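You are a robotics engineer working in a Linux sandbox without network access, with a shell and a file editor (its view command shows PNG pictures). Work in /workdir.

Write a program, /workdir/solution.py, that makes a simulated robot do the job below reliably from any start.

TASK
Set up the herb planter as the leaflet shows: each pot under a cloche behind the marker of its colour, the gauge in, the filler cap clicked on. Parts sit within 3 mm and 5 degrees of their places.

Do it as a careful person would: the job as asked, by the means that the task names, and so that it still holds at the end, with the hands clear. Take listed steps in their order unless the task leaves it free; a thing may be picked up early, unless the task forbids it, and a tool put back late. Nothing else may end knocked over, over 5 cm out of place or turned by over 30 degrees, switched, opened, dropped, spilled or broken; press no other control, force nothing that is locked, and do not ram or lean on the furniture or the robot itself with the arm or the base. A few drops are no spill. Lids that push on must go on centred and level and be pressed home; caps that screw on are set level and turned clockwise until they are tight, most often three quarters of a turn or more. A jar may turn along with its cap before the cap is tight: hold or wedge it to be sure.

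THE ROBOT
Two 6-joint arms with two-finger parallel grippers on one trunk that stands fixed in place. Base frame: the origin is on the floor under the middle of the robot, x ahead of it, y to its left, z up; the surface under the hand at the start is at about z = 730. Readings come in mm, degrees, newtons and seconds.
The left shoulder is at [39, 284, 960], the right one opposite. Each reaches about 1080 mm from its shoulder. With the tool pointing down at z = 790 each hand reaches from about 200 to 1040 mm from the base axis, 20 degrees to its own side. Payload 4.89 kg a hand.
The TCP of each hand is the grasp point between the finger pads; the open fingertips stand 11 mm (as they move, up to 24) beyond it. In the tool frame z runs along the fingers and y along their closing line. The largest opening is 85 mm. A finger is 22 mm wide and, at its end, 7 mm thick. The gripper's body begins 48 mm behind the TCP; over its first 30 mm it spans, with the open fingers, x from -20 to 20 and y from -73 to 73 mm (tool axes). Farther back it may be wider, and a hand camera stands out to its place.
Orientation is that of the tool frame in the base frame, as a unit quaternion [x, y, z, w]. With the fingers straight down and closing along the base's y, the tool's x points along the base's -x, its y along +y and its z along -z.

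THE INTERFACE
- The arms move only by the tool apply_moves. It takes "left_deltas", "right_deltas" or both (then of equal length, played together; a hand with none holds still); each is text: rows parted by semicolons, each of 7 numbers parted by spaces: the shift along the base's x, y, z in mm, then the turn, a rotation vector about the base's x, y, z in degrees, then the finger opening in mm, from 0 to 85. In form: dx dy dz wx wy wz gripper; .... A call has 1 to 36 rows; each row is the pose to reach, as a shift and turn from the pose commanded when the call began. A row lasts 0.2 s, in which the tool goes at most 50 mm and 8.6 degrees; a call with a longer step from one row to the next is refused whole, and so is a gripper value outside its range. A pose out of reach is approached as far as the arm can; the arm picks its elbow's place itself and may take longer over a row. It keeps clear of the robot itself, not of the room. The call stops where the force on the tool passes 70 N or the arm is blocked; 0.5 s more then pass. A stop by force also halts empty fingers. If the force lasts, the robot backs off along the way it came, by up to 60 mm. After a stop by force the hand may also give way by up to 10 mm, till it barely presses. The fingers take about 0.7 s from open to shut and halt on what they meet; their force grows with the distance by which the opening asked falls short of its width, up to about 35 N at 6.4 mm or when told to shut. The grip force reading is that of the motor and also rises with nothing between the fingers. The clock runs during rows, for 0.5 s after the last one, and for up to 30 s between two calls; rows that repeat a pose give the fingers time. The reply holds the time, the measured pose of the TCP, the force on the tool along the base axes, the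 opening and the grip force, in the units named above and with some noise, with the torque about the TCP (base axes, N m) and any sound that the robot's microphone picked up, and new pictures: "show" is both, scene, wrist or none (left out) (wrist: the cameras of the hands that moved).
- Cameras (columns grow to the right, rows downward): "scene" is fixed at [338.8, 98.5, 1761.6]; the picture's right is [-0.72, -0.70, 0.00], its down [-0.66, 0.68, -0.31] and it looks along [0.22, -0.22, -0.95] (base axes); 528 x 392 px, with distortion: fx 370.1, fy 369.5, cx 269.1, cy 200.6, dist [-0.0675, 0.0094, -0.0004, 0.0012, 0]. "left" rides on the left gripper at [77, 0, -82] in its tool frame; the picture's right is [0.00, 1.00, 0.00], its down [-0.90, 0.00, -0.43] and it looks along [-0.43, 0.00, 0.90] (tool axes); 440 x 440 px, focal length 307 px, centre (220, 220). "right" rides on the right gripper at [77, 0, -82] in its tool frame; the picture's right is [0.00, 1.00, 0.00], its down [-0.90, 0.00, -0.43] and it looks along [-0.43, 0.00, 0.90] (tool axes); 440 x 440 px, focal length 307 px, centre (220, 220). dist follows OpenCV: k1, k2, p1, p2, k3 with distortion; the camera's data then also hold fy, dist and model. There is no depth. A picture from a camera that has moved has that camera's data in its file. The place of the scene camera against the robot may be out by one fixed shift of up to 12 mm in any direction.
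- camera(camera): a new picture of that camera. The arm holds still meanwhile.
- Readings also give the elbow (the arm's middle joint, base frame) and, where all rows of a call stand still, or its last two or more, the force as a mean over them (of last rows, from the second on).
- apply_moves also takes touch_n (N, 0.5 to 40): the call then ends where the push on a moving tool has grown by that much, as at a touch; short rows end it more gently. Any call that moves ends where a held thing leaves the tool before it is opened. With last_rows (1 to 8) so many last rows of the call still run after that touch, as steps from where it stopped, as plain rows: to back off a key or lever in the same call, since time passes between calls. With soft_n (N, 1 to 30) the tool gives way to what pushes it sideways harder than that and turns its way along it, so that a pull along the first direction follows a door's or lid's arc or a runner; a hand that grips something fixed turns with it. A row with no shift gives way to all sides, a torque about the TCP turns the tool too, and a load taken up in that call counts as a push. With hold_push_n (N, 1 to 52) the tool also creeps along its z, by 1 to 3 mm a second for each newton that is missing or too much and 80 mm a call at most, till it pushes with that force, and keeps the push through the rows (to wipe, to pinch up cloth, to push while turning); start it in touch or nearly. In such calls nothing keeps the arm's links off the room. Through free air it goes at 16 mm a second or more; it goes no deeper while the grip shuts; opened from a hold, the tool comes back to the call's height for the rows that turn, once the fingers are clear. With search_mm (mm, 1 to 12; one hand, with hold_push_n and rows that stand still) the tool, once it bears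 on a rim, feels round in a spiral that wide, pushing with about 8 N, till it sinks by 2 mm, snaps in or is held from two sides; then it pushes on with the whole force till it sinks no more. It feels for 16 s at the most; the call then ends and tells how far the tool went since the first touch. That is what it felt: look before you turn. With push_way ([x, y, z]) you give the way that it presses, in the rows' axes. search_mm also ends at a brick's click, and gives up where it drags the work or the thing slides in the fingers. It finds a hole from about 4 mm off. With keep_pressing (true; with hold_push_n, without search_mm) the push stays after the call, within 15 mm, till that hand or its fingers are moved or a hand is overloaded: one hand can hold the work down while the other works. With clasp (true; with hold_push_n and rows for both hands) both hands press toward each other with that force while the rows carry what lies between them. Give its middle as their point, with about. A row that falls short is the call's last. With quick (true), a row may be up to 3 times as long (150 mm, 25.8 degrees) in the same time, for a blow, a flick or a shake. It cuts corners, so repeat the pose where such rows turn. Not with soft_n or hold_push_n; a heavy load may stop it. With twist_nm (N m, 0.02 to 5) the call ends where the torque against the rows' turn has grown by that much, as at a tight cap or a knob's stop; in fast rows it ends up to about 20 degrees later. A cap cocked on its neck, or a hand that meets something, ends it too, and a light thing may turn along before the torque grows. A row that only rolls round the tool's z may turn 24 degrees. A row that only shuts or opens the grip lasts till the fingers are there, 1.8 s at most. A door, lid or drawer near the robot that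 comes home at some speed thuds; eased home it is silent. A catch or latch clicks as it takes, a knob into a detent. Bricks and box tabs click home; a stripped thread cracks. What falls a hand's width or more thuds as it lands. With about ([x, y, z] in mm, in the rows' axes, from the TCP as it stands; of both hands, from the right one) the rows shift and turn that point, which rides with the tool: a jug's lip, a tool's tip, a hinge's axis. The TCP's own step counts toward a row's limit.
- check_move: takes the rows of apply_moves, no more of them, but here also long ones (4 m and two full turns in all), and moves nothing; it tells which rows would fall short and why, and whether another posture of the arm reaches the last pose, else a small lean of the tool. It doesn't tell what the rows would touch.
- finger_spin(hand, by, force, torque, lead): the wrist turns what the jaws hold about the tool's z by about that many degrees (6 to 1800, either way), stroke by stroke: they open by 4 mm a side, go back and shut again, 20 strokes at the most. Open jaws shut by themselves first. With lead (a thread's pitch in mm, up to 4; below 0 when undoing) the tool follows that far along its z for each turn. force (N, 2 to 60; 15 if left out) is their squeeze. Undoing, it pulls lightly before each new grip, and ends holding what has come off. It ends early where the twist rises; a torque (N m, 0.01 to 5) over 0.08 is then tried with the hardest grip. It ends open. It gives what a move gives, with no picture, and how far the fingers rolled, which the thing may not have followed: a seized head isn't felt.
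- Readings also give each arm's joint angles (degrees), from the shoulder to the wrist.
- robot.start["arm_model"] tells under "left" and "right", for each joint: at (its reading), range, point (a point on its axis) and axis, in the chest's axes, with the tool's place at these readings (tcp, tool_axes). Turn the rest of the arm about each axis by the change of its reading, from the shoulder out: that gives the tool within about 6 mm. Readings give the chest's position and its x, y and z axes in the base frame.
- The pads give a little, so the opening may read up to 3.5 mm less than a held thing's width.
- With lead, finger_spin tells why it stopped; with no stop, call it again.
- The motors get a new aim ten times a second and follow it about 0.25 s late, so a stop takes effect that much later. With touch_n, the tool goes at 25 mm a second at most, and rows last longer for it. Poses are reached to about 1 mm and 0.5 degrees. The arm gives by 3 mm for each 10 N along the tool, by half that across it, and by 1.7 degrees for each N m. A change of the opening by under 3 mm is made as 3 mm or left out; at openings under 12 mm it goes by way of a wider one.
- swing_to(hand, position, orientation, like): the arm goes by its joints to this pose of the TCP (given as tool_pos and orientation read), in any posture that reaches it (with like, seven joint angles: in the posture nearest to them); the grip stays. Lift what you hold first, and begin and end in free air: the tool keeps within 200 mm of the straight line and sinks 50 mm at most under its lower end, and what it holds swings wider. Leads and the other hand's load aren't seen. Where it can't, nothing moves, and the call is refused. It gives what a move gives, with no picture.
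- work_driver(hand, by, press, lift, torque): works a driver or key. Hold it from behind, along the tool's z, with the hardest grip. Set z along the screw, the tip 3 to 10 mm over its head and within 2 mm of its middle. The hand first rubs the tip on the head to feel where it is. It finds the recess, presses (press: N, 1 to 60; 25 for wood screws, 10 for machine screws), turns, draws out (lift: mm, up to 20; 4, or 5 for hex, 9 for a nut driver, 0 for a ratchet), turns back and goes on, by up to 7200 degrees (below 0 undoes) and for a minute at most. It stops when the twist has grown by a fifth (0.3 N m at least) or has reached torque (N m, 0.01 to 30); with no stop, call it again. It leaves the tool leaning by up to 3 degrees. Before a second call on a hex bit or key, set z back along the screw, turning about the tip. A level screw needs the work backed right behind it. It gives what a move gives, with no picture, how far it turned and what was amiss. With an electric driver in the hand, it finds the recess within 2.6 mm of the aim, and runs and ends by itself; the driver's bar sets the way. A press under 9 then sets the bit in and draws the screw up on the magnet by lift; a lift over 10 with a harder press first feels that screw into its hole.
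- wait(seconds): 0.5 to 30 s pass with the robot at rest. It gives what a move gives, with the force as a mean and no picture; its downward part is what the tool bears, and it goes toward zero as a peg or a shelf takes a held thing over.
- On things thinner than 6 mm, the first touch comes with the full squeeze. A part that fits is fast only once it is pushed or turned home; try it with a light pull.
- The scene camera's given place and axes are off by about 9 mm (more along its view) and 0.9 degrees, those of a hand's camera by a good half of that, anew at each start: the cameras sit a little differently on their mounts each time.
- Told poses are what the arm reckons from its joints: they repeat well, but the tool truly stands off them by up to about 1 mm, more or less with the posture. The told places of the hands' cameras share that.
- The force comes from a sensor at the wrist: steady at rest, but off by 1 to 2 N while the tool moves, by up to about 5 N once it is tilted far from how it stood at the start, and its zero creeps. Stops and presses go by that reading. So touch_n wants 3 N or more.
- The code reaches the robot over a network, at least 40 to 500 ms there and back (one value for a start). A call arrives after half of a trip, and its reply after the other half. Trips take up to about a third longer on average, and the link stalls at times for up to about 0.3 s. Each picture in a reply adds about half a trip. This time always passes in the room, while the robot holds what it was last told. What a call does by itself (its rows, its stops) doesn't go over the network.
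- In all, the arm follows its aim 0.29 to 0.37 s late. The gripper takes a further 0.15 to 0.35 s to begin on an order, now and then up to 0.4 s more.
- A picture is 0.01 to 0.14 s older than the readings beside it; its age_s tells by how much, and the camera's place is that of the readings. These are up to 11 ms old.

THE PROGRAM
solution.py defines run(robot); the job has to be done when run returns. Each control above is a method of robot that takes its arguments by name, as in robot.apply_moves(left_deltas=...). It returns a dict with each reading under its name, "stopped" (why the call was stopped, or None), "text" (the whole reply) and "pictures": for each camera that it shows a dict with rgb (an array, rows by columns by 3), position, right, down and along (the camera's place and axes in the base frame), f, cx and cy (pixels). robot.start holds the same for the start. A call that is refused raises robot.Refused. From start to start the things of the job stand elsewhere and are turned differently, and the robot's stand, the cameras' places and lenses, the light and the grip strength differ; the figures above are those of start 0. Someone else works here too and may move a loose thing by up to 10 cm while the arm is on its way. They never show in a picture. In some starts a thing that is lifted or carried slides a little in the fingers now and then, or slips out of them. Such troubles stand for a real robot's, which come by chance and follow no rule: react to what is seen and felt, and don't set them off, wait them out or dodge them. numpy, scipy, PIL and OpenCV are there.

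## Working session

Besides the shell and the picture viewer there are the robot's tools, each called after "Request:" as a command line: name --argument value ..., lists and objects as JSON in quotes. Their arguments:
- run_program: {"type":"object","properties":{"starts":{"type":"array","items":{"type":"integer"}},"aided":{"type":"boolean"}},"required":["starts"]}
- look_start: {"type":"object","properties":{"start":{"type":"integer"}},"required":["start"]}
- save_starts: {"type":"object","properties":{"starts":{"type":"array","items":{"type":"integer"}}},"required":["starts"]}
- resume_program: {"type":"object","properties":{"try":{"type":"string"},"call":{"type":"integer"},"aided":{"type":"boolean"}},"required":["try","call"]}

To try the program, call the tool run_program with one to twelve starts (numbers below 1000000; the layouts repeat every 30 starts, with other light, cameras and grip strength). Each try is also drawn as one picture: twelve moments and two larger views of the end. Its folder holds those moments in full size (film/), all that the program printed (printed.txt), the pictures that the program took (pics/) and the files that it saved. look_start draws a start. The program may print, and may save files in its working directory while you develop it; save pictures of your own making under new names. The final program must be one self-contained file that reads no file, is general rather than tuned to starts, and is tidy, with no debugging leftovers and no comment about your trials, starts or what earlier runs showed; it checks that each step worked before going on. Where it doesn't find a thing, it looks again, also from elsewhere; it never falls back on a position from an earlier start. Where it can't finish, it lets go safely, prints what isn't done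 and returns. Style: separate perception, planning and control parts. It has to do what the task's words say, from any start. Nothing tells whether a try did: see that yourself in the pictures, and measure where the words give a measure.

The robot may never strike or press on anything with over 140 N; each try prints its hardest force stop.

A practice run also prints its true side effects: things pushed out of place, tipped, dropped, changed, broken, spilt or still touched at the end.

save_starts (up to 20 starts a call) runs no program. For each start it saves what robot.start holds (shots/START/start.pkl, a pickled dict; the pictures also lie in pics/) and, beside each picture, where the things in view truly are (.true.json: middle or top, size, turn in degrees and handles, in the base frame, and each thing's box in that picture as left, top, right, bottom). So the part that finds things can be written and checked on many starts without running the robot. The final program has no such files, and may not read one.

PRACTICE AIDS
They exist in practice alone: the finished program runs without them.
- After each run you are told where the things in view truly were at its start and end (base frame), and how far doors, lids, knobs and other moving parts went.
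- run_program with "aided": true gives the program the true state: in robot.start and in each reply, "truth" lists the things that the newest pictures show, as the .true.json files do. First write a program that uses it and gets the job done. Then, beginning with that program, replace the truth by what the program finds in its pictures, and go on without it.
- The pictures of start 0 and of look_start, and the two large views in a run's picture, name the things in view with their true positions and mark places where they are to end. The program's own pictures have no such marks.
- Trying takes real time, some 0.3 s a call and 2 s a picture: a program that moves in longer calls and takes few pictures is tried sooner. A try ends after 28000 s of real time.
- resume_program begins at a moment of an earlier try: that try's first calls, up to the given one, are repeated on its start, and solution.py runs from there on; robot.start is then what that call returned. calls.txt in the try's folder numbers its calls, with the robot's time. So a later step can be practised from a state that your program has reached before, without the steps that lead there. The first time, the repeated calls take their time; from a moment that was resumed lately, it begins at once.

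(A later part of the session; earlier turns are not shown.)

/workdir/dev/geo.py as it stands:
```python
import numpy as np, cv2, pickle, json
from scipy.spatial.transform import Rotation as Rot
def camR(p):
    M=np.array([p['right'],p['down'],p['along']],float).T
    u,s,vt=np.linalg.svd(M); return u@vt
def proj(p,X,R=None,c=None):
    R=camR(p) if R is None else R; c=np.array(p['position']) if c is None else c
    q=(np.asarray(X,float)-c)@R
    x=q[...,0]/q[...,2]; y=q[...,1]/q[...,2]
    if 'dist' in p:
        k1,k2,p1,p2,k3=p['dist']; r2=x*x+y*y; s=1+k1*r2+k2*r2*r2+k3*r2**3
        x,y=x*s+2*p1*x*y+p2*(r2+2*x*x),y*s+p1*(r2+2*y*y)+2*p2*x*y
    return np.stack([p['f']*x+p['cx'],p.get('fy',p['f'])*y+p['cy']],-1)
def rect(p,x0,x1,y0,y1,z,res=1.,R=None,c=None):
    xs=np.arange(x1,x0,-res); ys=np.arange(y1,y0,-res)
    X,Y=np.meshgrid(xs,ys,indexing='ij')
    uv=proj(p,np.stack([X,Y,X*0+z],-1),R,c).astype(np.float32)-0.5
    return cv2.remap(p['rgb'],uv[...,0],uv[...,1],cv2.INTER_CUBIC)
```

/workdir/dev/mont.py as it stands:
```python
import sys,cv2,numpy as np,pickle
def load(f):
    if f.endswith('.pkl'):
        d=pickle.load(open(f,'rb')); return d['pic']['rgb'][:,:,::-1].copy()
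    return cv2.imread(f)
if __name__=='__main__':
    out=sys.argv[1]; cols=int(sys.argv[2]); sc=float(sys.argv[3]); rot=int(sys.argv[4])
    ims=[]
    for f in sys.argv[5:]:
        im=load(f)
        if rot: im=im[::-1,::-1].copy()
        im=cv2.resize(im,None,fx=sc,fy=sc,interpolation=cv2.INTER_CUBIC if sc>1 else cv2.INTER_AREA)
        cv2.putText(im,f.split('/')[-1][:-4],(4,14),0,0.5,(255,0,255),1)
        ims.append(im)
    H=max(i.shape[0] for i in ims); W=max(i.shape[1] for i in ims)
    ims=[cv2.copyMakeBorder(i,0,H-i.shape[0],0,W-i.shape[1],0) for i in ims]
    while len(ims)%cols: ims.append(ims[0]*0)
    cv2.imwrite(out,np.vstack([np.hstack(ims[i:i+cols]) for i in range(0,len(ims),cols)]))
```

Request:
run_program --starts '[0,7,29]' --aided true

```text
start 0: the program ran to its end; ended at 177 s after 112 calls; force stops 0; side effects: none; picture: runs/005_start0/film.png
truly, at the start (base frame, mm): planter trough middle [624.0, -266.0, 759.0], turned -151.0 degrees; planter deck middle [645.0, 0.0, 753.0], turned 0.0 degrees; red basil pot middle [739.0, -476.0, 768.0], turned -42.0 degrees; red basil marker middle [573.0, 122.0, 759.0], turned 0.0 degrees; cloche middle [550.0, -605.0, 778.0], turned -90.0 degrees; yellow chives pot middle [550.0, -495.0, 768.0], turned -90.0 degrees; yellow chives marker middle [618.0, 122.0, 759.0], turned 0.0 degrees; cloche middle [645.0, -605.0, 778.0], turned -90.0 degrees; blue parsley pot middle [645.0, -495.0, 768.0], turned -90.0 degrees; blue parsley marker middle [528.0, 122.0, 759.0], turned 0.0 degrees; cloche middle [740.0, -605.0, 778.0], turned -90.0 degrees; water gauge middle [685.0, 122.0, 783.0], turned -90.0 degrees; filler cap middle [755.0, 122.0, 748.0], turned -90.0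 degrees; planter deck board middle [645.0, 50.0, 750.0], turned -90.0 degrees; leaflet middle [910.0, -250.0, 863.0], turned -90.0 degrees; herb pot board middle [645.0, -550.0, 735.0], turned -90.0 degrees
truly, at the end (base frame, mm): planter trough middle [376.0, -50.0, 759.0], turned -90.0 degrees; planter deck middle [645.0, 0.0, 753.0], turned 0.0 degrees; red basil pot middle [739.0, -476.0, 768.0], turned -42.0 degrees; red basil marker middle [573.0, 122.0, 759.0], turned 0.0 degrees; cloche middle [550.0, -605.0, 778.0], turned -90.0 degrees; yellow chives pot middle [550.0, -495.0, 768.0], turned -90.0 degrees; yellow chives marker middle [618.0, 122.0, 759.0], turned 0.0 degrees; cloche middle [645.0, -605.0, 778.0], turned -90.0 degrees; blue parsley pot middle [645.0, -495.0, 768.0], turned -90.0 degrees; blue parsley marker middle [528.0, 122.0, 759.0], turned 0.0 degrees; cloche middle [740.0, -605.0, 778.0], turned -90.0 degrees; water gauge middle [685.0, 122.0, 783.0], turned -90.0 degrees; filler cap middle [755.0, 122.0, 748.0], turned -90.0 degrees; herb pot board middle [645.0, -550.0, 735.0], turned -90.0 degrees
]
right_tool_pos: [649.6, -311.9, 805.0]
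right_orientation: [-0.251, 0.968, -0.001, 0.001]
right_contact_force: [0.4, 0.4, -9.5]
right_mean force: [0.33, 0.21, -9.3]
right_torque: [-0.48, -0.18, -0.02]
right_finger_gap: 6.0
right_finger_force: 34.3
right_joint angles: [-2.5, 29.8, 0.0, 106.2, 136.2, 90.0, -31.5]
right_elbow: [271.0, -422.1, 1328.9]
chest position: [0.2, 0.0, 960.0]
chest axes: [[1.0, 0.0, -0.0002], [0.0, 1.0, 0.0001], [0.0002, -0.0001, 1.0]]
move right [ 375.  -311.5  805. ] err [ 0.2 -0.2  0. ] F [0.7, -0.2, -9.3] gap 6.0 34.6 None [-4.7, 0.9, 0.0, 148.6, 149.4, 90.0, -33.6]
move right [ 427.  -311.5  805. ] err [0.6 0.1 0.4] F [-0.1, -0.2, -9.2] gap 6.0 34.0 None [-4.0, 7.3, 0.0, 141.2, 148.5, 90.1, -93.8]
move right [427. -50. 805.] err [-0.1  0.   0.4] F [0.6, -0.7, -8.9] gap 6.0 34.7 None [30.4, 22.0, 0.0, 119.4, 141.4, 90.1, -59.5]
move right [427. -50. 785.] err [1.  0.2 5.8] F [0.4, -0.1, -9.0] gap 6.0 34.5 stopped in row 6 (right hand): the force on the tool changed by as much as was asked; the commanded pose now lies on the row's line, as far along as the tool got [30.2, 23.9, 0.0, 119.6, 143.2, 89.8, -59.7]
time: 167.3
left_tool_pos: [449.9, 549.9, 999.8]
left_orientation: [0.001, 1.0, 0.001, -0.001]
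left_contact_force: [-0.3, -0.2, -0.1]
left_torque: [0.03, -0.05, 0.0]
left_finger_gap: 85.2
left_finger_force: 0.0
left_joint angles: [-37.4, -10.7, 0.0, 121.0, 110.3, 90.1, -37.5]
left_elbow: [0.9, 365.9, 1377.9]
right_tool_pos: [428.0, -49.8, 790.8]
right_orientation: [-0.706, 0.708, 0.003, -0.002]
right_contact_force: [0.4, -0.1, -9.0]
right_torque: [0.02, -0.42, 0.0]
right_finger_gap: 6.0
right_finger_force: 34.5
right_joint angles: [30.2, 23.9, 0.0, 119.6, 143.2, 89.8, -59.7]
right_elbow: [205.1, -327.1, 1349.0]
right joints allow a turn about the tool's z of: [230.0, -110.0]
chest position: [0.1, 0.1, 960.0]
chest axes: [[1.0, 0.0, -0.0001], [0.0, 1.0, 0.0], [0.0001, 0.0, 1.0]]
stopped in row 6 (right hand): the force on the tool changed by as much as was asked; the commanded pose now lies on the row's line, as far along as the tool got
move right [428.  -49.8 790.8] err [0.  0.  0.1] F [0.5, 0.0, 0.3] gap 30.0 0.1 None [30.2, 23.9, 0.0, 119.6, 143.2, 89.8, -59.7]
move right [427. -50. 950.] err [-0.5 -0.4  0. ] F [0.6, -0.1, 0.1] gap 30.0 0.1 None [30.5, 8.0, 0.0, 110.8, 119.0, 90.3, -59.4]
move right [ 450. -550. 1000.] err [-0.5 -0.1  0.1] F [0.4, 0.0, -0.1] gap 30.0 0.0 None [-37.6, -10.9, 0.0, 121.1, 110.3, 89.8, -37.6]

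start 7: the program ran to its end; ended at 177 s after 112 calls; force stops 0; side effects: none; picture: runs/005_start7/film.png
truly, at the start (base frame, mm): planter trough middle [691.0, -254.0, 759.0], turned 137.0 degrees; planter deck middle [695.0, 0.0, 753.0], turned 0.0 degrees; red basil pot middle [790.0, -495.0, 768.0], turned -90.0 degrees; red basil marker middle [623.0, 122.0, 759.0], turned 0.0 degrees; cloche middle [600.0, -605.0, 778.0], turned -90.0 degrees; yellow chives pot middle [600.0, -495.0, 768.0], turned -90.0 degrees; yellow chives marker middle [668.0, 122.0, 759.0], turned 0.0 degrees; cloche middle [695.0, -605.0, 778.0], turned -90.0 degrees; blue parsley pot middle [709.0, -498.0, 768.0], turned -11.0 degrees; blue parsley marker middle [578.0, 122.0, 759.0], turned 0.0 degrees; cloche middle [790.0, -605.0, 778.0], turned -90.0 degrees; water gauge middle [735.0, 122.0, 783.0], turned -90.0 degrees; filler cap middle [823.0, 138.0, 748.0], turned -2.0 degrees; planter deck board middle [695.0, 50.0, 750.0], turned -90.0 degrees; herb pot board middle [695.0, -550.0, 735.0], turned -90.0 degrees; leaflet middle [960.0, -250.0, 863.0], turned -90.0 degrees
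truly, at the end (base frame, mm): planter trough middle [427.0, -50.0, 759.0], turned -90.0 degrees; planter deck middle [695.0, 0.0, 753.0], turned 0.0 degrees; red basil pot middle [790.0, -495.0, 768.0], turned -90.0 degrees; red basil marker middle [623.0, 122.0, 759.0], turned 0.0 degrees; cloche middle [600.0, -605.0, 778.0], turned -90.0 degrees; yellow chives pot middle [600.0, -495.0, 768.0], turned -90.0 degrees; yellow chives marker middle [668.0, 122.0, 759.0], turned 0.0 degrees; cloche middle [695.0, -605.0, 778.0], turned -90.0 degrees; blue parsley pot middle [709.0, -498.0, 768.0], turned -11.0 degrees; blue parsley marker middle [578.0, 122.0, 759.0], turned 0.0 degrees; cloche middle [790.0, -605.0, 778.0], turned -90.0 degrees; water gauge middle [735.0, 122.0, 783.0], turned -90.0 degrees; filler cap middle [823.0, 138.0, 748.0], turned -2.0 degrees; herb pot board middle [695.0, -550.0, 735.0], turned -90.0 degrees
ght_tool_pos: [655.3, -291.6, 804.5]
right_orientation: [0.366, 0.931, -0.001, -0.001]
right_contact_force: [0.3, 0.2, -9.3]
right_mean force: [0.13, -0.04, -9.41]
right_torque: [-0.38, 0.36, -0.03]
right_finger_gap: 5.9
right_finger_force: 24.5
right_joint angles: [-0.5, 30.9, 0.0, 104.3, 135.1, 90.0, 42.3]
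right_elbow: [278.0, -415.0, 1325.0]
chest position: [0.2, -0.2, 960.1]
chest axes: [[1.0, 0.0, -0.0002], [0.0, 1.0, 0.0001], [0.0002, -0.0001, 1.0]]
move right [ 425. -292.  805.] err [-0.1  0.1  0.2] F [-0.1, 0.3, -8.9] gap 5.9 24.8 None [-0.9, 7.7, 0.0, 140.6, 148.3, 90.0, 42.0]
move right [ 477. -292.  805.] err [ 0.2 -0.2  0.4] F [-0.1, 0.4, -8.8] gap 5.9 24.4 None [-1.0, 13.2, 0.0, 133.2, 146.5, 89.7, -90.8]
move right [477. -50. 805.] err [ 0.3  0.  -0.3] F [-0.1, 0.0, -9.4] gap 6.3 25.1 None [27.7, 25.7, 0.0, 113.3, 138.9, 90.0, -62.2]
move right [477. -50. 785.] err [1.3 0.3 6.2] F [-0.4, 0.4, -9.0] gap 5.9 24.9 stopped in row 6 (right hand): the force on the tool changed by as much as was asked; the commanded pose now lies on the row's line, as far along as the tool got [27.6, 27.4, 0.0, 113.3, 140.2, 89.8, -62.3]
time: 168.2
left_tool_pos: [449.9, 550.5, 1000.3]
left_orientation: [0.0, 1.0, -0.001, -0.001]
left_contact_force: [-0.1, -0.1, -0.9]
left_torque: [0.03, -0.02, 0.01]
left_finger_gap: 85.0
left_finger_force: 0.1
left_joint angles: [-37.5, -10.7, 0.0, 120.8, 110.1, 90.0, -37.5]
left_elbow: [2.0, 367.1, 1377.9]
right_tool_pos: [478.3, -49.7, 791.2]
right_orientation: [-0.706, 0.708, 0.002, -0.004]
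right_contact_force: [-0.4, 0.4, -9.0]
right_torque: [-0.03, -0.54, 0.01]
right_finger_gap: 5.9
right_finger_force: 24.9
right_joint angles: [27.6, 27.4, 0.0, 113.3, 140.2, 89.8, -62.3]
right_elbow: [230.1, -323.1, 1337.1]
right joints allow a turn about the tool's z of: [230.0, -110.0]
chest position: [0.1, -0.1, 960.1]
chest axes: [[1.0, 0.0, -0.0001], [0.0, 1.0, 0.0], [0.0001, 0.0, 1.0]]
stopped in row 6 (right hand): the force on the tool changed by as much as was asked; the commanded pose now lies on the row's line, as far along as the tool got
move right [478.3 -49.7 791.2] err [0.1 0.  0.1] F [-0.1, 0.0, 0.5] gap 30.1 0.1 None [27.5, 27.4, 0.0, 113.3, 140.2, 89.8, -62.3]
move right [477. -50. 950.] err [ 0.  -0.1 -0.2] F [0.1, 0.6, -0.5] gap 30.1 0.0 None [27.6, 12.8, 0.0, 105.0, 117.9, 89.8, -62.3]
move right [ 450. -550. 1000.] err [-0.5 -0.2 -0.4] F [-0.3, 0.2, -0.7] gap 30.1 0.2 None [-37.5, -10.7, 0.0, 120.9, 110.1, 90.1, -37.6]

start 29: the program ran to its end; ended at 169 s after 112 calls; force stops 0; side effects: none; picture: runs/005_start29/film.png
truly, at the start (base frame, mm): planter trough middle [617.0, -211.0, 759.0], turned -166.0 degrees; planter deck middle [695.0, 0.0, 753.0], turned 0.0 degrees; red basil pot middle [790.0, -495.0, 768.0], turned -90.0 degrees; red basil marker middle [623.0, 122.0, 759.0], turned 0.0 degrees; cloche middle [600.0, -605.0, 778.0], turned -90.0 degrees; yellow chives pot middle [600.0, -495.0, 768.0], turned -90.0 degrees; yellow chives marker middle [668.0, 122.0, 759.0], turned 0.0 degrees; cloche middle [695.0, -605.0, 778.0], turned -90.0 degrees; blue parsley pot middle [703.0, -479.0, 768.0], turned 7.0 degrees; blue parsley marker middle [578.0, 122.0, 759.0], turned 0.0 degrees; cloche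 middle [790.0, -605.0, 778.0], turned -90.0 degrees; water gauge middle [735.0, 122.0, 783.0], turned -90.0 degrees; filler cap middle [805.0, 122.0, 748.0], turned -90.0 degrees; planter deck board middle [695.0, 50.0, 750.0], turned -90.0 degrees
truly, at the end (base frame, mm): planter trough middle [588.0, -52.0, 759.0], turned 140.0 degrees; planter deck middle [733.0, 51.0, 753.0], turned -14.0 degrees; red basil pot middle [790.0, -495.0, 768.0], turned -90.0 degrees; red basil marker middle [701.0, 193.0, 759.0], turned -15.0 degrees; cloche middle [600.0, -605.0, 778.0], turned -90.0 degrees; yellow chives pot middle [600.0, -495.0, 768.0], turned -90.0 degrees; yellow chives marker middle [745.0, 181.0, 759.0], turned -15.0 degrees; cloche middle [695.0, -605.0, 778.0], turned -90.0 degrees; blue parsley pot middle [703.0, -479.0, 768.0], turned 7.0 degrees; blue parsley marker middle [658.0, 205.0, 759.0], turned -15.0 degrees; cloche middle [790.0, -605.0, 778.0], turned -90.0 degrees; water gauge middle [809.0, 163.0, 783.0], turned -105.0 degrees; filler cap middle [870.0, 143.0, 748.0], turned -104.0 degrees; herb pot board middle [695.0, -550.0, 735.0], turned -90.0 degrees
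ool_pos: [628.8, -258.3, 810.3]
right_orientation: [-0.124, 0.992, 0.005, 0.002]
right_contact_force: [-2.5, 5.8, 6.4]
right_mean force: [-2.56, 5.7, 6.67]
right_torque: [0.13, 0.15, -0.02]
right_finger_gap: 0.0
right_finger_force: 18.9
right_joint angles: [2.5, 28.4, 0.0, 107.6, 136.1, 89.3, -11.8]
right_elbow: [262.0, -403.8, 1334.1]
chest position: [-0.3, 0.3, 959.9]
chest axes: [[1.0, 0.0, 0.0002], [0.0, 1.0, -0.0002], [-0.0002, 0.0002, 1.0]]
move right [ 425.  -261.5  805. ] err [ 0.4 -2.2 -2.2] F [0.2, 0.3, 0.6] gap 0.0 18.4 None [3.5, 9.4, 0.0, 139.2, 148.8, 90.0, -10.6]
move right [ 477.  -261.5  805. ] err [ 0.7 -2.1 -2.1] F [-0.3, 0.1, 0.5] gap 0.0 18.3 None [3.0, 14.7, 0.0, 131.7, 146.4, 90.0, -87.0]
move right [477. -50. 805.] err [-0.6 -4.1 -0.5] F [-5.0, -8.1, 6.2] gap 0.0 18.7 None [27.5, 25.5, 0.0, 113.7, 139.0, 90.4, -62.4]
move right [477. -50. 785.] err [ 0.2 -2.5 18.6] F [-2.3, -0.6, 1.6] gap 0.0 18.9 stopped in row 3 (right hand): the force on the tool changed by as much as was asked; the commanded pose now lies on the row's line, as far along as the tool got [27.4, 25.6, 0.0, 113.7, 139.4, 90.0, -62.5]
time: 160.5
left_tool_pos: [450.0, 550.4, 1000.0]
left_orientation: [0.0, 1.0, 0.002, 0.001]
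left_contact_force: [-0.1, 0.2, 0.3]
left_torque: [-0.03, -0.02, -0.01]
left_finger_gap: 85.3
left_finger_force: 0.0
left_joint angles: [-37.4, -10.8, 0.0, 121.1, 110.5, 90.1, -37.5]
left_elbow: [1.3, 366.1, 1377.0]
right_tool_pos: [477.2, -52.5, 803.6]
right_orientation: [-0.706, 0.708, 0.0, 0.0]
right_contact_force: [-2.3, -0.6, 1.6]
right_torque: [-0.04, 0.01, -0.01]
right_finger_gap: 0.0
right_finger_force: 18.9
right_joint angles: [27.4, 25.6, 0.0, 113.7, 139.4, 90.0, -62.5]
right_elbow: [220.0, -329.0, 1343.0]
right joints allow a turn about the tool's z of: [230.0, -110.0]
chest position: [0.1, 0.2, 959.9]
chest axes: [[1.0, 0.0, -0.0002], [0.0, 1.0, -0.0001], [0.0002, 0.0001, 1.0]]
stopped in row 3 (right hand): the force on the tool changed by as much as was asked; the commanded pose now lies on the row's line, as far along as the tool got
move right [477.2 -52.5 803.6] err [ 0.1 -0.8  0.5] F [-2.6, -5.1, 3.5] gap 31.6 0.1 None [27.5, 25.6, 0.0, 113.7, 139.3, 90.2, -62.4]
move right [477. -50. 950.] err [ 0.4 -0.1  0. ] F [-0.1, -0.1, -0.1] gap 30.0 0.1 None [27.7, 12.8, 0.0, 105.0, 117.9, 90.0, -62.3]
move right [ 450. -550. 1000.] err [ 0.3  0.5 -0.5] F [-0.3, 0.5, 0.2] gap 30.0 0.0 None [-37.3, -10.8, 0.0, 121.1, 110.5, 90.0, -37.5]
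```

```bash
cd /workdir; d=runs/005_start29; e=runs/005_start0; python3 dev/mont.py pics/m1.png 4 0.9 1 $d/tr0.pkl $d/tr1.pkl $e/tr0.pkl $e/tr1.pkl $e/hand_side.pkl $e/hand_front.pkl $e/hand_front0.pkl $e/hand_back.pkl $e/left_f85.pkl $e/left_f40.pkl $e/left_f20.pkl $e/left_f0.pkl; python3 dev/mont.py pics/m2.png 4 0.6 0 $d/film/*.png; ls $d/film; grep -n "move right" $d/printed.txt | tail -14 | cut -c1-150 | head -6
```

```text
00_0s.png
01_11s.png
02_28s.png
03_42s.png
04_54s.png
05_70s.png
06_81s.png
07_99s.png
08_112s.png
09_128s.png
10_153s.png
11_169s.png
41:move right [ 450. -300. 1000.] err [ 0.   0.6 -0.5] F [-0.2, 0.0, 0.3] gap 85.3 0.2 None [-1.9, -11.1, 0.0, 121.3, 110.2, 90.1, -92.1]
42:move right [ 430.   -72.8 1054.1] err [-0.1 -0.1  0. ] F [0.4, -1.6, 4.2] gap 85.3 0.0 None [-0.8, -7.7, 0.0, 131.8, 122.3, 25.5, -92.2]
46:move right [ 450. -300. 1000.] err [ 0.5 -0.1  0.1] F [-0.1, 0.4, 0.5] gap 85.3 0.1 None [-2.2, -11.1, 0.0, 121.2, 110.0, 89.8, -92.0]
48:move right [ 629.6 -261.5  860. ] err [ 0.2 -0.  -0.7] F [-0.2, 0.1, 0.8] gap 30.0 0.0 None [2.3, 23.8, 0.0, 105.3, 129.1, 89.7, -11.8]
49:move right [ 629.6 -261.5  790. ] err [-0.7  1.6  1.7] F [-3.1, 4.7, 7.2] gap 36.5 3.6 None [2.6, 30.4, 0.0, 108.0, 138.5, 89.9, -11.5]
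50:move right [ 629.6 -261.5  790. ] err [-0.6  1.5  2. ] F [-3.9, 3.5, 8.1] gap 30.0 11.5 None [2.5, 30.3, 0.0, 108.1, 138.6, 89.7, -11.8]
```

View /workdir/pics/m1.png

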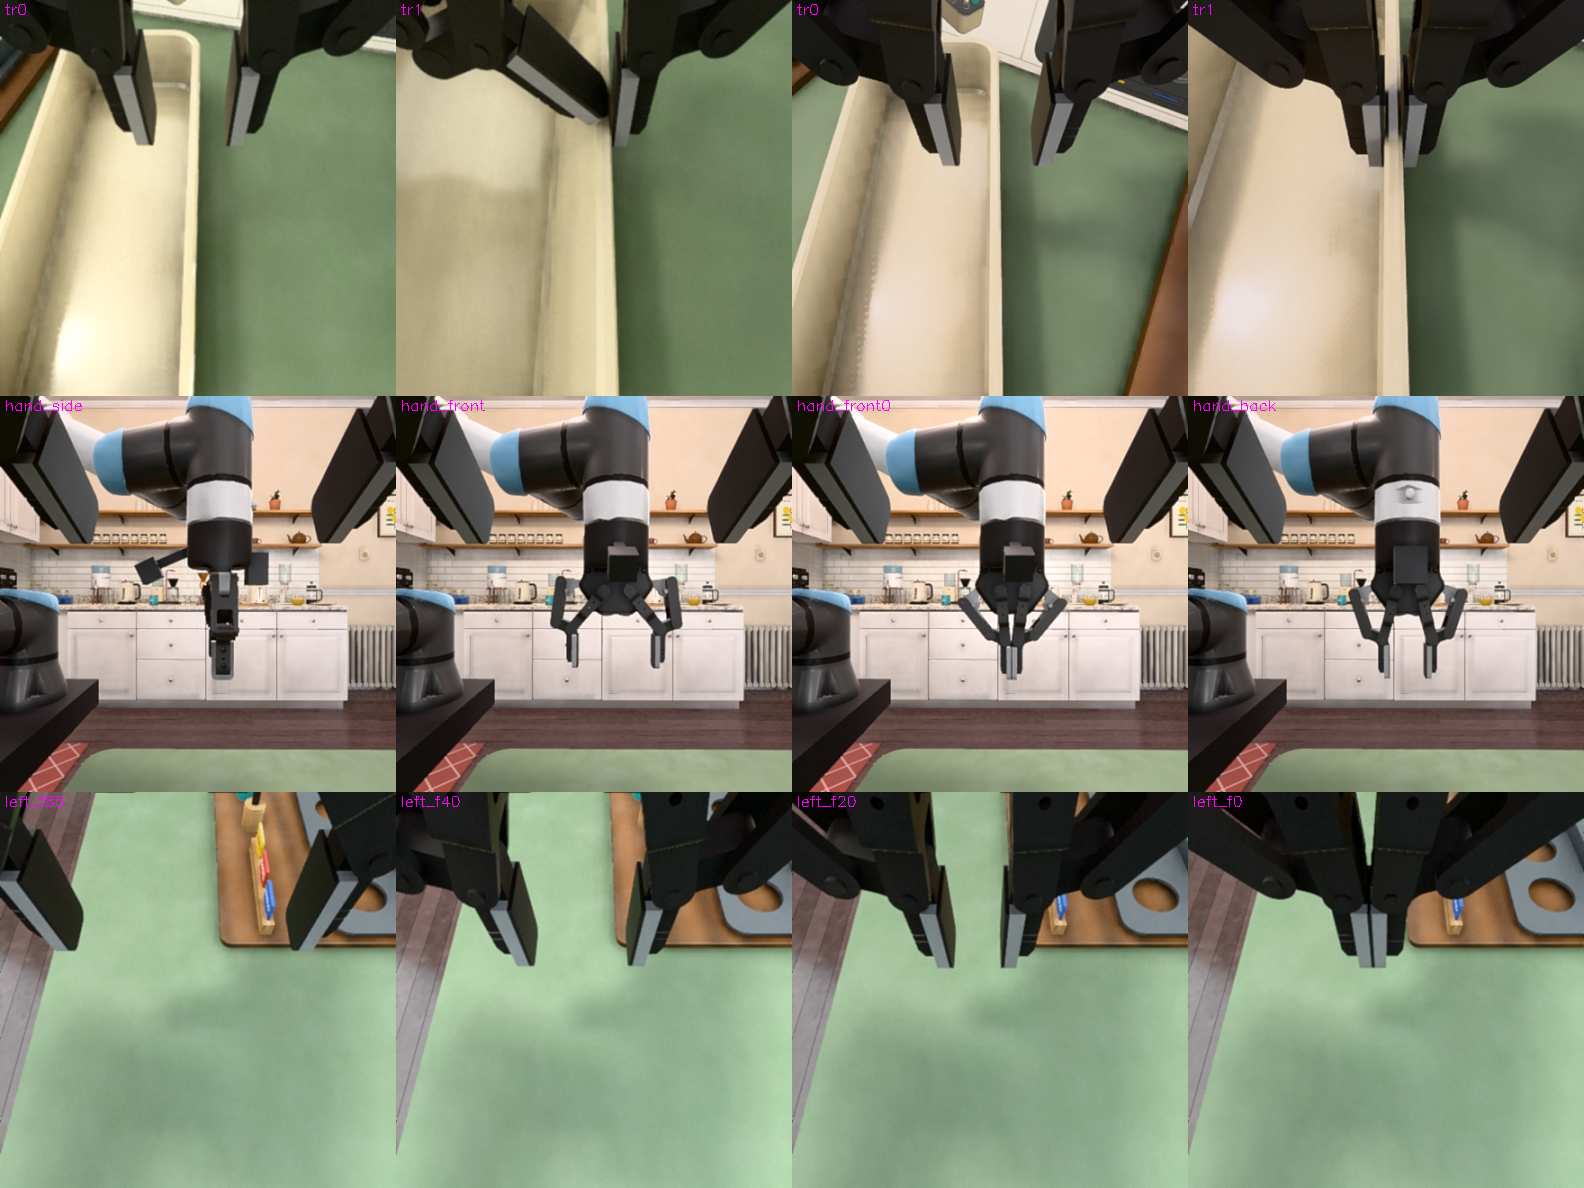

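```bash
cd /workdir
cat > dev/edge.py <<'EOF'
import numpy as np, cv2, pickle, glob
from scipy.spatial.transform import Rotation as Rot
from scipy.ndimage import map_coordinates, gaussian_filter1d
from scipy.optimize import least_squares
from geo import camR
def rz(a): return Rot.from_euler('z',a,degrees=True).as_matrix()
def loadv(f):
    d=pickle.load(open(f,'rb')); return d['pic'],d['reply']
EOF
python3 -c "
import sys; sys.path.insert(0,'dev')
from edge import *
for h in ('left','right'):
    P=[];Q=[]
    for f in sorted(glob.glob(f'runs/005_start*/{h}_*.pkl')):
        p,r=loadv(f); Rt=Rot.from_quat(r[h+'_orientation']).as_matrix()
        P.append(Rt.T@(p['position']-np.array(r[h+'_tool_pos']))); Q.append(Rot.from_matrix(Rt.T@camR(p)))
    P=np.array(P); Q=Rot.concatenate(Q); m=Q.mean()
    print(h,P.mean(0),P.std(0),m.as_matrix().round(5),(Q*m.inv()).as_rotvec(degrees=True).std(0), p['f'])
    print([loadv(f'runs/005_start0/{h}_f{g}.pkl')[1][h+'_finger_gap'] for g in (85,60,40,20,0)])
"
python3 - <<'EOF'
import sys; sys.path.insert(0,'/workdir/dev')
from edge import *
ims=[]
for g in (85,40):
    p,r=loadv(f'/workdir/runs/005_start0/right_f{g}.pkl')
    im=(255*(p['rgb'][220:440,:]/255.)**0.6).astype(np.uint8)
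    im=cv2.resize(im,None,fx=3.5,fy=3.5,interpolation=cv2.INTER_CUBIC); ims.append(im)
cv2.imwrite('/workdir/pics/m1.png',np.vstack(ims)[:,:,::-1])
EOF
```

```text
Traceback (most recent call last):
  File "<string>", line 7, in <module>
    p,r=loadv(f); Rt=Rot.from_quat(r[h+'_orientation']).as_matrix()
                                   ~^^^^^^^^^^^^^^^^^^
KeyError: 'left_orientation'
```

View /workdir/pics/m1.png

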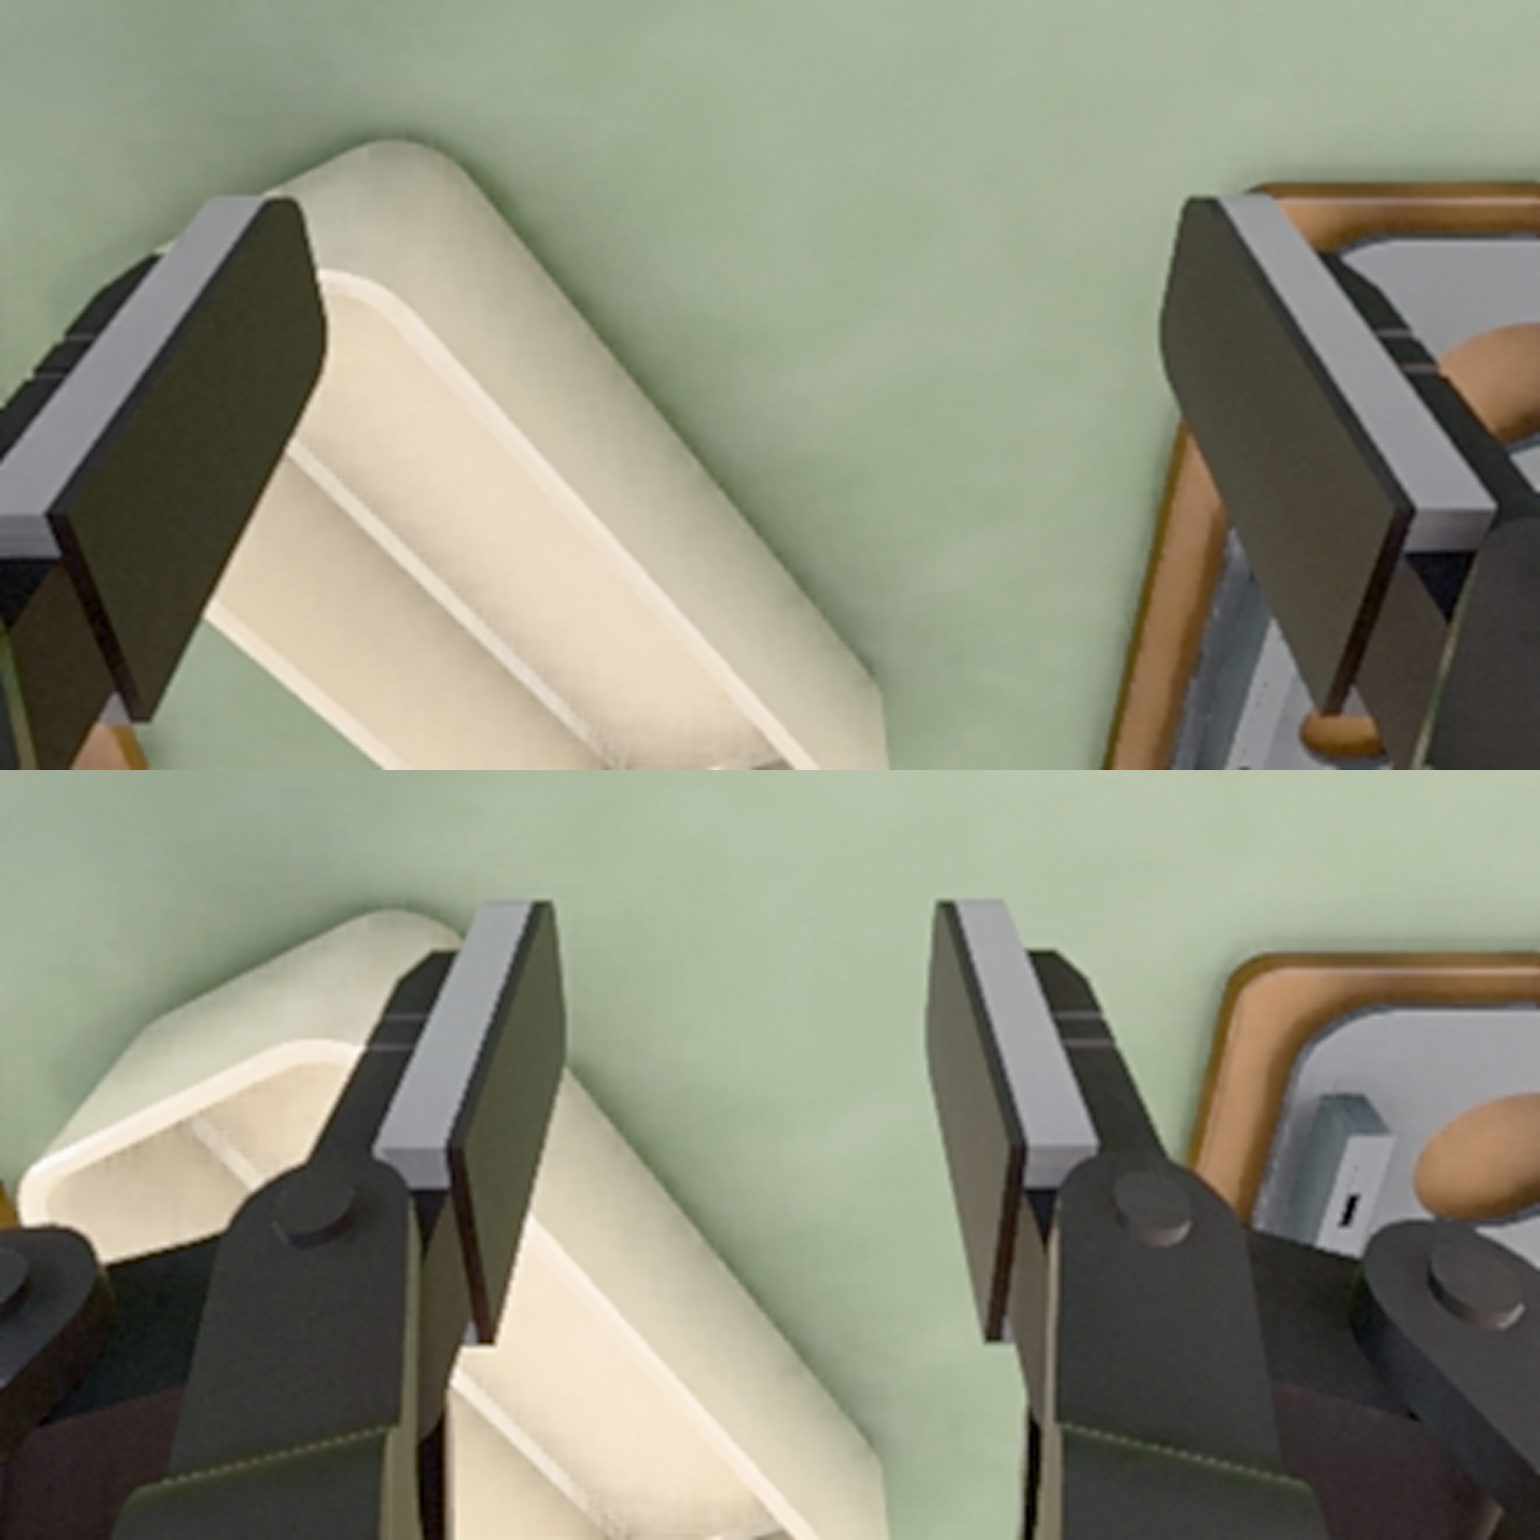

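```bash
cd /workdir; python3 -c "
import sys; sys.path.insert(0,'dev')
from edge import *
p,r=loadv('runs/005_start0/left_f85.pkl'); print({k:(v if k!='truth' else len(v)) for k,v in r.items()})
for h in ('left','right'):
    P=[];Q=[]
    for s in range(30):
        r=pickle.load(open(f'shots/{s}/start.pkl','rb')); p=r['pictures'][h]
        Rt=np.array(r['arm_model'][h]['tool_axes']).T
        P.append(Rt.T@(p['position']-np.array(r[h+'_tool_pos']))); Q.append(Rot.from_matrix(Rt.T@camR(p)))
    P=np.array(P); Q=Rot.concatenate(Q); m=Q.mean()
    print(h,P.mean(0),P.std(0),m.as_matrix().round(5),(Q*m.inv()).as_rotvec(degrees=True).std(0), p['f'])
print(np.degrees(np.arcsin(.4318)))
"; grep -n "move left" runs/005_start0/printed.txt | head -7 | cut -c1-120
```

```text
{'stopped': None, 'text': 'taken', 'taken': '', 'truth': 15}
left [ 7.68479990e+01  2.32176667e-02 -8.13773363e+01] [0.40765258 0.19701844 0.77910941] [[-1.4000e-04 -9.0269e-01 -4.3029e-01]
 [ 1.0000e+00 -1.0000e-04 -1.2000e-04]
 [ 6.0000e-05 -4.3029e-01  9.0269e-01]] [0.05177958 0.05226911 0.03474805] 307.3
right [ 7.69606950e+01 -3.52593333e-02 -8.15670060e+01] [0.341961   0.1482937  0.24429005] [[-1.3000e-04 -9.0270e-01 -4.3027e-01]
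 [ 1.0000e+00 -8.0000e-05 -1.3000e-04]
 [ 9.0000e-05 -4.3027e-01  9.0270e-01]] [0.05006665 0.05298617 0.03294071] 307.3
25.581847008619096
2:move left [395. 200. 900.] err [0.4 0.3 0.3] F [0.4, 0.0, 0.4] gap 85.2 0.1 None [13.7, -4.2, 0.0, 132.3, 128.2, 90.0,
3:move left [395. 200. 900.] err [0.5 0.3 0.3] F [0.4, 0.2, 0.2] gap 85.2 0.0 None [13.7, -4.2, 0.0, 132.2, 128.1, 89.9,
4:move left [395. 200. 900.] err [0.5 0.3 0.3] F [0.4, -0.2, 0.5] gap 60.4 0.1 None [13.7, -4.2, 0.0, 132.2, 128.1, 89.9
5:move left [395. 200. 900.] err [0.5 0.3 0.3] F [0.4, 0.0, 0.5] gap 40.4 0.0 None [13.7, -4.2, 0.0, 132.2, 128.1, 89.9,
6:move left [395. 200. 900.] err [0.5 0.3 0.3] F [0.8, 0.0, 0.4] gap 20.4 0.0 None [13.7, -4.2, 0.0, 132.2, 128.1, 89.9,
7:move left [395. 200. 900.] err [0.5 0.3 0.3] F [0.4, 0.0, 0.6] gap 0.0 25.1 None [13.7, -4.2, 0.0, 132.2, 128.1, 89.9,
8:move left [395. 200. 900.] err [0.5 0.3 0.3] F [0.7, 0.0, 0.4] gap 85.2 0.0 None [13.7, -4.2, 0.0, 132.2, 128.1, 89.9,
```

```bash
cd /workdir; cat >> dev/edge.py <<'EOF'
_a=np.arctan2(77,161.6)
MR=np.array([[0,-np.cos(_a),-np.sin(_a)],[1,0,0],[0,-np.sin(_a),np.cos(_a)]]); MP=np.array([77,0,-81.6])
class V:
    def __init__(s,pic,gamma=1.):
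        s.img=((pic['rgb']/255.)**gamma*255).astype(np.float32); s.rgb=pic['rgb']; s.f=pic['f']
        s.Rt=camR(pic)@MR.T; s.pt=np.array(pic['position'])-s.Rt@MP
    def tool(s,X): return (X-s.pt)@s.Rt
    def projt(s,Xt,cal):
        q=(Xt-MP-cal[:3])@(MR@Rot.from_rotvec(cal[3:6],degrees=True).as_matrix())
        return s.f*q[...,:2]/q[...,2:]+219.5
    def proj(s,X,cal): return s.projt(s.tool(X),cal)
def measure(img,uv,n,r,pol=None):
    st=0.25; ss=np.arange(-r-1.5,r+1.51,st); t=np.c_[-n[:,1],n[:,0]]
    prof=0
    for o in(-1,0,1):
        P=(uv+o*t)[:,None]+ss[None,:,None]*n[:,None]
        P=P.astype(np.float32)
        prof=prof+cv2.remap(img,P[...,0],P[...,1],cv2.INTER_CUBIC,borderMode=cv2.BORDER_REPLICATE)/3
    g=gaussian_filter1d(prof,2.4,axis=1,order=1,mode='nearest')/st
    m=np.linalg.norm(g,axis=2)
    if pol is not None: m=np.where(g.sum(2)*pol[:,None]>=0,m,0)
    pk=(m[:,1:-1]>=m[:,:-2])&(m[:,1:-1]>m[:,2:])&(abs(ss[1:-1])<=r)
    sc=np.where(pk,m[:,1:-1]*np.exp(-.5*(ss[1:-1]/r)**2),0); k=sc.argmax(1)+1; i=np.arange(len(uv))
    a,b,c=m[i,k-1],m[i,k],m[i,k+1]
    off=ss[k]+st*.5*(a-c)/np.minimum(a-2*b+c,-1e-6)
    ok=(sc.max(1)>4)&(uv>4).all(1)&(uv<435).all(1)
    return uv+off[:,None]*n,ok,b
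def circle(c,r,n):
    a=np.arange(n)*2*np.pi/n; u=np.c_[np.cos(a),np.sin(a),0*a]
    return np.array(c)+r*u, np.c_[-u[:,1],u[:,0],0*a]
def seg(a,b,n):
    a=np.array(a,float);b=np.array(b,float); s=(np.arange(n)+.5)/n
    return a+s[:,None]*(b-a), np.tile((b-a)/np.linalg.norm(b-a),(n,1))
def cat(l): return np.vstack([x[0] for x in l]),np.vstack([x[1] for x in l])
def fingermask(uv):
    return (uv[:,1]>255)&((abs(uv[:,0]-220)>95))
EOF
cat > dev/ba1.py <<'EOF'
import sys; sys.path.insert(0,'/workdir/dev')
from edge import *
G=dict(z=752,hl=145,hw=55,h0=-92,h1=-16,h2=60,hy=10,hr=25.5,nx=117,ny=22,nz=764,nri=8,nro=11.5,gx=117,gy=-20,gz=759,gri=5.2,gro=10,rz=767,r0=-118,r1=86,ry0=-48,ry1=-36,sy=-42,sl=6,sw=1.8)
K=list(G)
def model(g):
    g=dict(zip(K,g)); L=[];N=[]
    def add(n,e): L.append(e); N.extend([n]*len(e[0]))
    z=g['z'];hl=g['hl'];hw=g['hw']
    add('out',seg([-120,-hw,z],[120,-hw,z],30)); add('out',seg([120,hw,z],[-120,hw,z],30)); add('out',seg([hl,-32,z],[hl,32,z],14)); add('out',seg([-hl,32,z],[-hl,-32,z],14))
    for k in('h0','h1','h2'):
        add('hole',circle([g[k],g['hy'],z],g['hr'],36))
        x=g[k];y=g['sy'];l=g['sl'];w=g['sw'];Z=g['rz']
        add('slot',seg([x-4,y-w,Z],[x+4,y-w,Z],5));add('slot',seg([x+4,y+w,Z],[x-4,y+w,Z],5));add('slot',seg([x+l,y-.5,Z],[x+l,y+.5,Z],2));add('slot',seg([x-l,y+.5,Z],[x-l,y-.5,Z],2))
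    add('nin',circle([g['nx'],g['ny'],g['nz']],g['nri'],20));add('nout',circle([g['nx'],g['ny'],g['nz']],g['nro'],20))
    add('gin',circle([g['gx'],g['gy'],g['gz']],g['gri'],16));add('gout',circle([g['gx'],g['gy'],g['gz']],g['gro'],20))
    Z=g['rz']
    add('rail',seg([-115,g['ry0'],Z],[83,g['ry0'],Z],25));add('rail',seg([83,g['ry1'],Z],[-115,g['ry1'],Z],25));add('rail',seg([g['r1'],-46,Z],[g['r1'],-38,Z],4));add('rail',seg([g['r0'],-38,Z],[g['r0'],-46,Z],4))
    X,T=cat(L); return X,T,np.array(N)
if __name__=='__main__':
  gam=float(sys.argv[1])
  sets=[(s,h,d) for s,d in((0,645),(7,695),(29,695)) for h in('left','right')]
  views=[[V(loadv(f)[0],gam) for f in sorted(glob.glob(f'/workdir/runs/005_start{s}/{h}_v*.pkl'))] for s,h,d in sets]
  g=np.array([G[k] for k in K],float); cals=np.zeros((6,10)); 
  off=[np.zeros((len(v),3)) for v in views]
  def world(X,c,d): return X@rz(c[9]).T+[d,0,0]+c[6:9]
  def meas(v,X,T,N,c,d,r,o):
      Xw=world(X,c,d)+o; uv=v.proj(Xw,c); t=v.proj(world(X+.1*T,c,d)+o,c)-uv; t/=np.linalg.norm(t,axis=1)[:,None]; n=np.c_[-t[:,1],t[:,0]]
      m,ok,b=measure(v.img,uv,n,r); ok&=~fingermask(uv)
      if r<2.5:
          # only edges whose wall faces away from the camera
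          out=np.cross(T,[0,0,1.]); out[np.isin(N,['hole','nin','gin'])]*=-1
          ok&=(((v.pt+v.Rt@MP-Xw)*out).sum(1)<0)|np.isin(N,['slot','nin','gin','rail','nout','gout'])
      else: ok&=np.isin(N,['hole','out'])|(r<4)
      return m,n,ok
  X,T,N=model(g)
  for i,(s,h,d) in enumerate(sets):
      for r in(14,10,8,6,4,3):
          M=[meas(v,X,T,N,cals[i],d,r,0) for v in views[i]]
          def res(c):
              c=np.r_[c,0,0,0,0]
              return np.concatenate([((v.proj(world(X,c,d),c)-m)*n).sum(1)[ok] for v,(m,n,ok) in zip(views[i],M)])
          cals[i,:6]=least_squares(res,cals[i,:6],loss='cauchy',f_scale=r/4).x
      print(s,h,cals[i].round(2))
  for r in(3,2,1.5,1.5):
      X,T,N=model(g)
      M=[[meas(v,X,T,N,cals[i],sets[i][2],r,off[i][j]) for j,v in enumerate(views[i])] for i in range(6)]
      def res(p,names=False):
          X=model(p[:len(K)])[0]; C=p[len(K):].reshape(6,10); o=[];nm=[]
          for i in range(6):
              Xw=world(X,C[i],sets[i][2])
              for j,(v,(m,n,ok)) in enumerate(zip(views[i],M[i])): o.append(((v.proj(Xw+off[i][j],C[i])-m)*n).sum(1)[ok]); nm.append(N[ok])
          if names: return np.concatenate(o),np.concatenate(nm)
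          return np.concatenate(o+[(C[:,6:9]*.3).ravel(),np.array([C[:,6].mean(),C[:,7].mean(),C[:,8].mean()])*.3+0])
      p=least_squares(res,np.r_[g,cals.ravel()],loss='cauchy',f_scale=.4,max_nfev=12).x
      g=p[:len(K)]; cals=p[len(K):].reshape(6,10)
      for i in range(6):
          X=model(g)[0]; Xw=world(X,cals[i],sets[i][2])
          for j,(v,(m,n,ok)) in enumerate(zip(views[i],M[i])):
              off[i][j]=least_squares(lambda o:np.r_[((v.proj(Xw+o,cals[i])-m)*n).sum(1)[ok],o*.5],off[i][j],loss='cauchy',f_scale=.4).x
      e,nm=res(p,True); print(r,{k:(round(np.median(e[nm==k]),2),round(np.median(abs(e[nm==k])),2)) for k in np.unique(nm)})
  print({k:round(x,2) for k,x in zip(K,g.tolist())}); print(cals.round(2)); print([o.std(0).round(2) for o in off])
  pickle.dump((g,cals,off),open('/workdir/dev/ba1.pkl','wb'))
  ims=[]
  X,T,N=model(g)
  for j in(2,5):
      v=views[0][j]; im=cv2.resize(v.rgb,None,fx=2,fy=2,interpolation=cv2.INTER_CUBIC)
      for u in v.proj(world(X,cals[0],645)+off[0][j],cals[0]): cv2.circle(im,tuple(((u*2+.5)*16).astype(int)),14,(255,0,0),-1,cv2.LINE_AA,4)
      ims.append(im[::-1,::-1])
  cv2.imwrite('/workdir/pics/m1.png',np.hstack(ims)[:,:,::-1])
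EOF
time python3 dev/ba1.py 1 2>&1 | sed 's/np.float64//g; s/np.str_//g'
```

```text
0 left [-7.14 -4.49 -0.7   0.2  -0.29  0.    0.    0.    0.    0.  ]
0 right [-6.59  2.51  6.1   0.1   0.19  0.03  0.    0.    0.    0.  ]
7 left [-3.39  5.51 -8.02  0.23 -0.24 -0.51  0.    0.    0.    0.  ]
7 right [ 6.64  4.82 -7.64 -0.05 -0.15 -0.1   0.    0.    0.    0.  ]
29 left [-6.75 -2.94  4.35  0.49  0.07  0.08  0.    0.    0.    0.  ]
29 right [ 2.2  -3.66  8.97 -0.33  0.05 -0.59  0.    0.    0.    0.  ]
3 {('gin'): ((0.02), (0.33)), ('gout'): ((0.02), (0.2)), ('hole'): ((0.01), (0.13)), ('nin'): ((0.04), (0.29)), ('nout'): ((0.09), (0.58)), ('out'): ((-0.01), (0.19)), ('rail'): ((-0.02), (0.13)), ('slot'): ((0.0), (0.18))}
2 {('gin'): ((0.02), (0.34)), ('gout'): ((0.01), (0.19)), ('hole'): ((0.01), (0.11)), ('nin'): ((0.04), (0.31)), ('nout'): ((0.07), (0.55)), ('out'): ((0.0), (0.15)), ('rail'): ((-0.02), (0.13)), ('slot'): ((0.01), (0.17))}
1.5 {('gin'): ((0.02), (0.34)), ('gout'): ((0.01), (0.18)), ('hole'): ((0.0), (0.11)), ('nin'): ((0.04), (0.31)), ('nout'): ((0.08), (0.53)), ('out'): ((0.0), (0.15)), ('rail'): ((-0.02), (0.13)), ('slot'): ((0.01), (0.17))}
1.5 {('gin'): ((0.02), (0.34)), ('gout'): ((0.01), (0.19)), ('hole'): ((0.0), (0.11)), ('nin'): ((0.05), (0.31)), ('nout'): ((0.09), (0.52)), ('out'): ((0.0), (0.14)), ('rail'): ((-0.02), (0.13)), ('slot'): ((0.01), (0.17))}
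{'z': 750.97, 'hl': 144.96, 'hw': 54.92, 'h0': -92.08, 'h1': -16.05, 'h2': 60.02, 'hy': 9.9, 'hr': 25.55, 'nx': 117.03, 'ny': 21.96, 'nz': 762.85, 'nri': 7.65, 'nro': 10.99, 'gx': 117.0, 'gy': -20.11, 'gz': 758.93, 'gri': 5.2, 'gro': 9.56, 'rz': 767.16, 'r0': -118.1, 'r1': 86.04, 'ry0': -48.1, 'ry1': -36.03, 'sy': -42.08, 'sl': 6.21, 'sw': 1.69}
[[-6.8  -5.38 -1.3   0.06 -0.13 -0.06  0.77 -0.27  1.31  0.09]
 [-6.82  2.12  6.87  0.13  0.29  0.15  0.31  0.09 -0.3  -0.12]
 [-3.17  3.58 -7.28  0.19  0.06 -0.28 -0.25 -0.7  -0.12 -0.11]
 [ 6.78  3.47 -6.42 -0.03 -0.01 -0.07 -0.58 -0.78 -0.61  0.03]
 [-6.52 -3.35  4.97  0.41  0.15  0.03  0.24 -0.13 -0.01  0.08]
 [ 2.41 -4.09  9.68 -0.41  0.11 -0.67  0.15 -0.19  0.17  0.1 ]]
[array([0.12, 0.12, 0.2 ]), array([0.11, 0.13, 0.16]), array([0.09, 0.07, 0.13]), array([0.12, 0.11, 0.19]), array([0.08, 0.11, 0.16]), array([0.09, 0.09, 0.1 ])]
real	0m13.400s
user	0m20.794s
sys	0m0.352s
```

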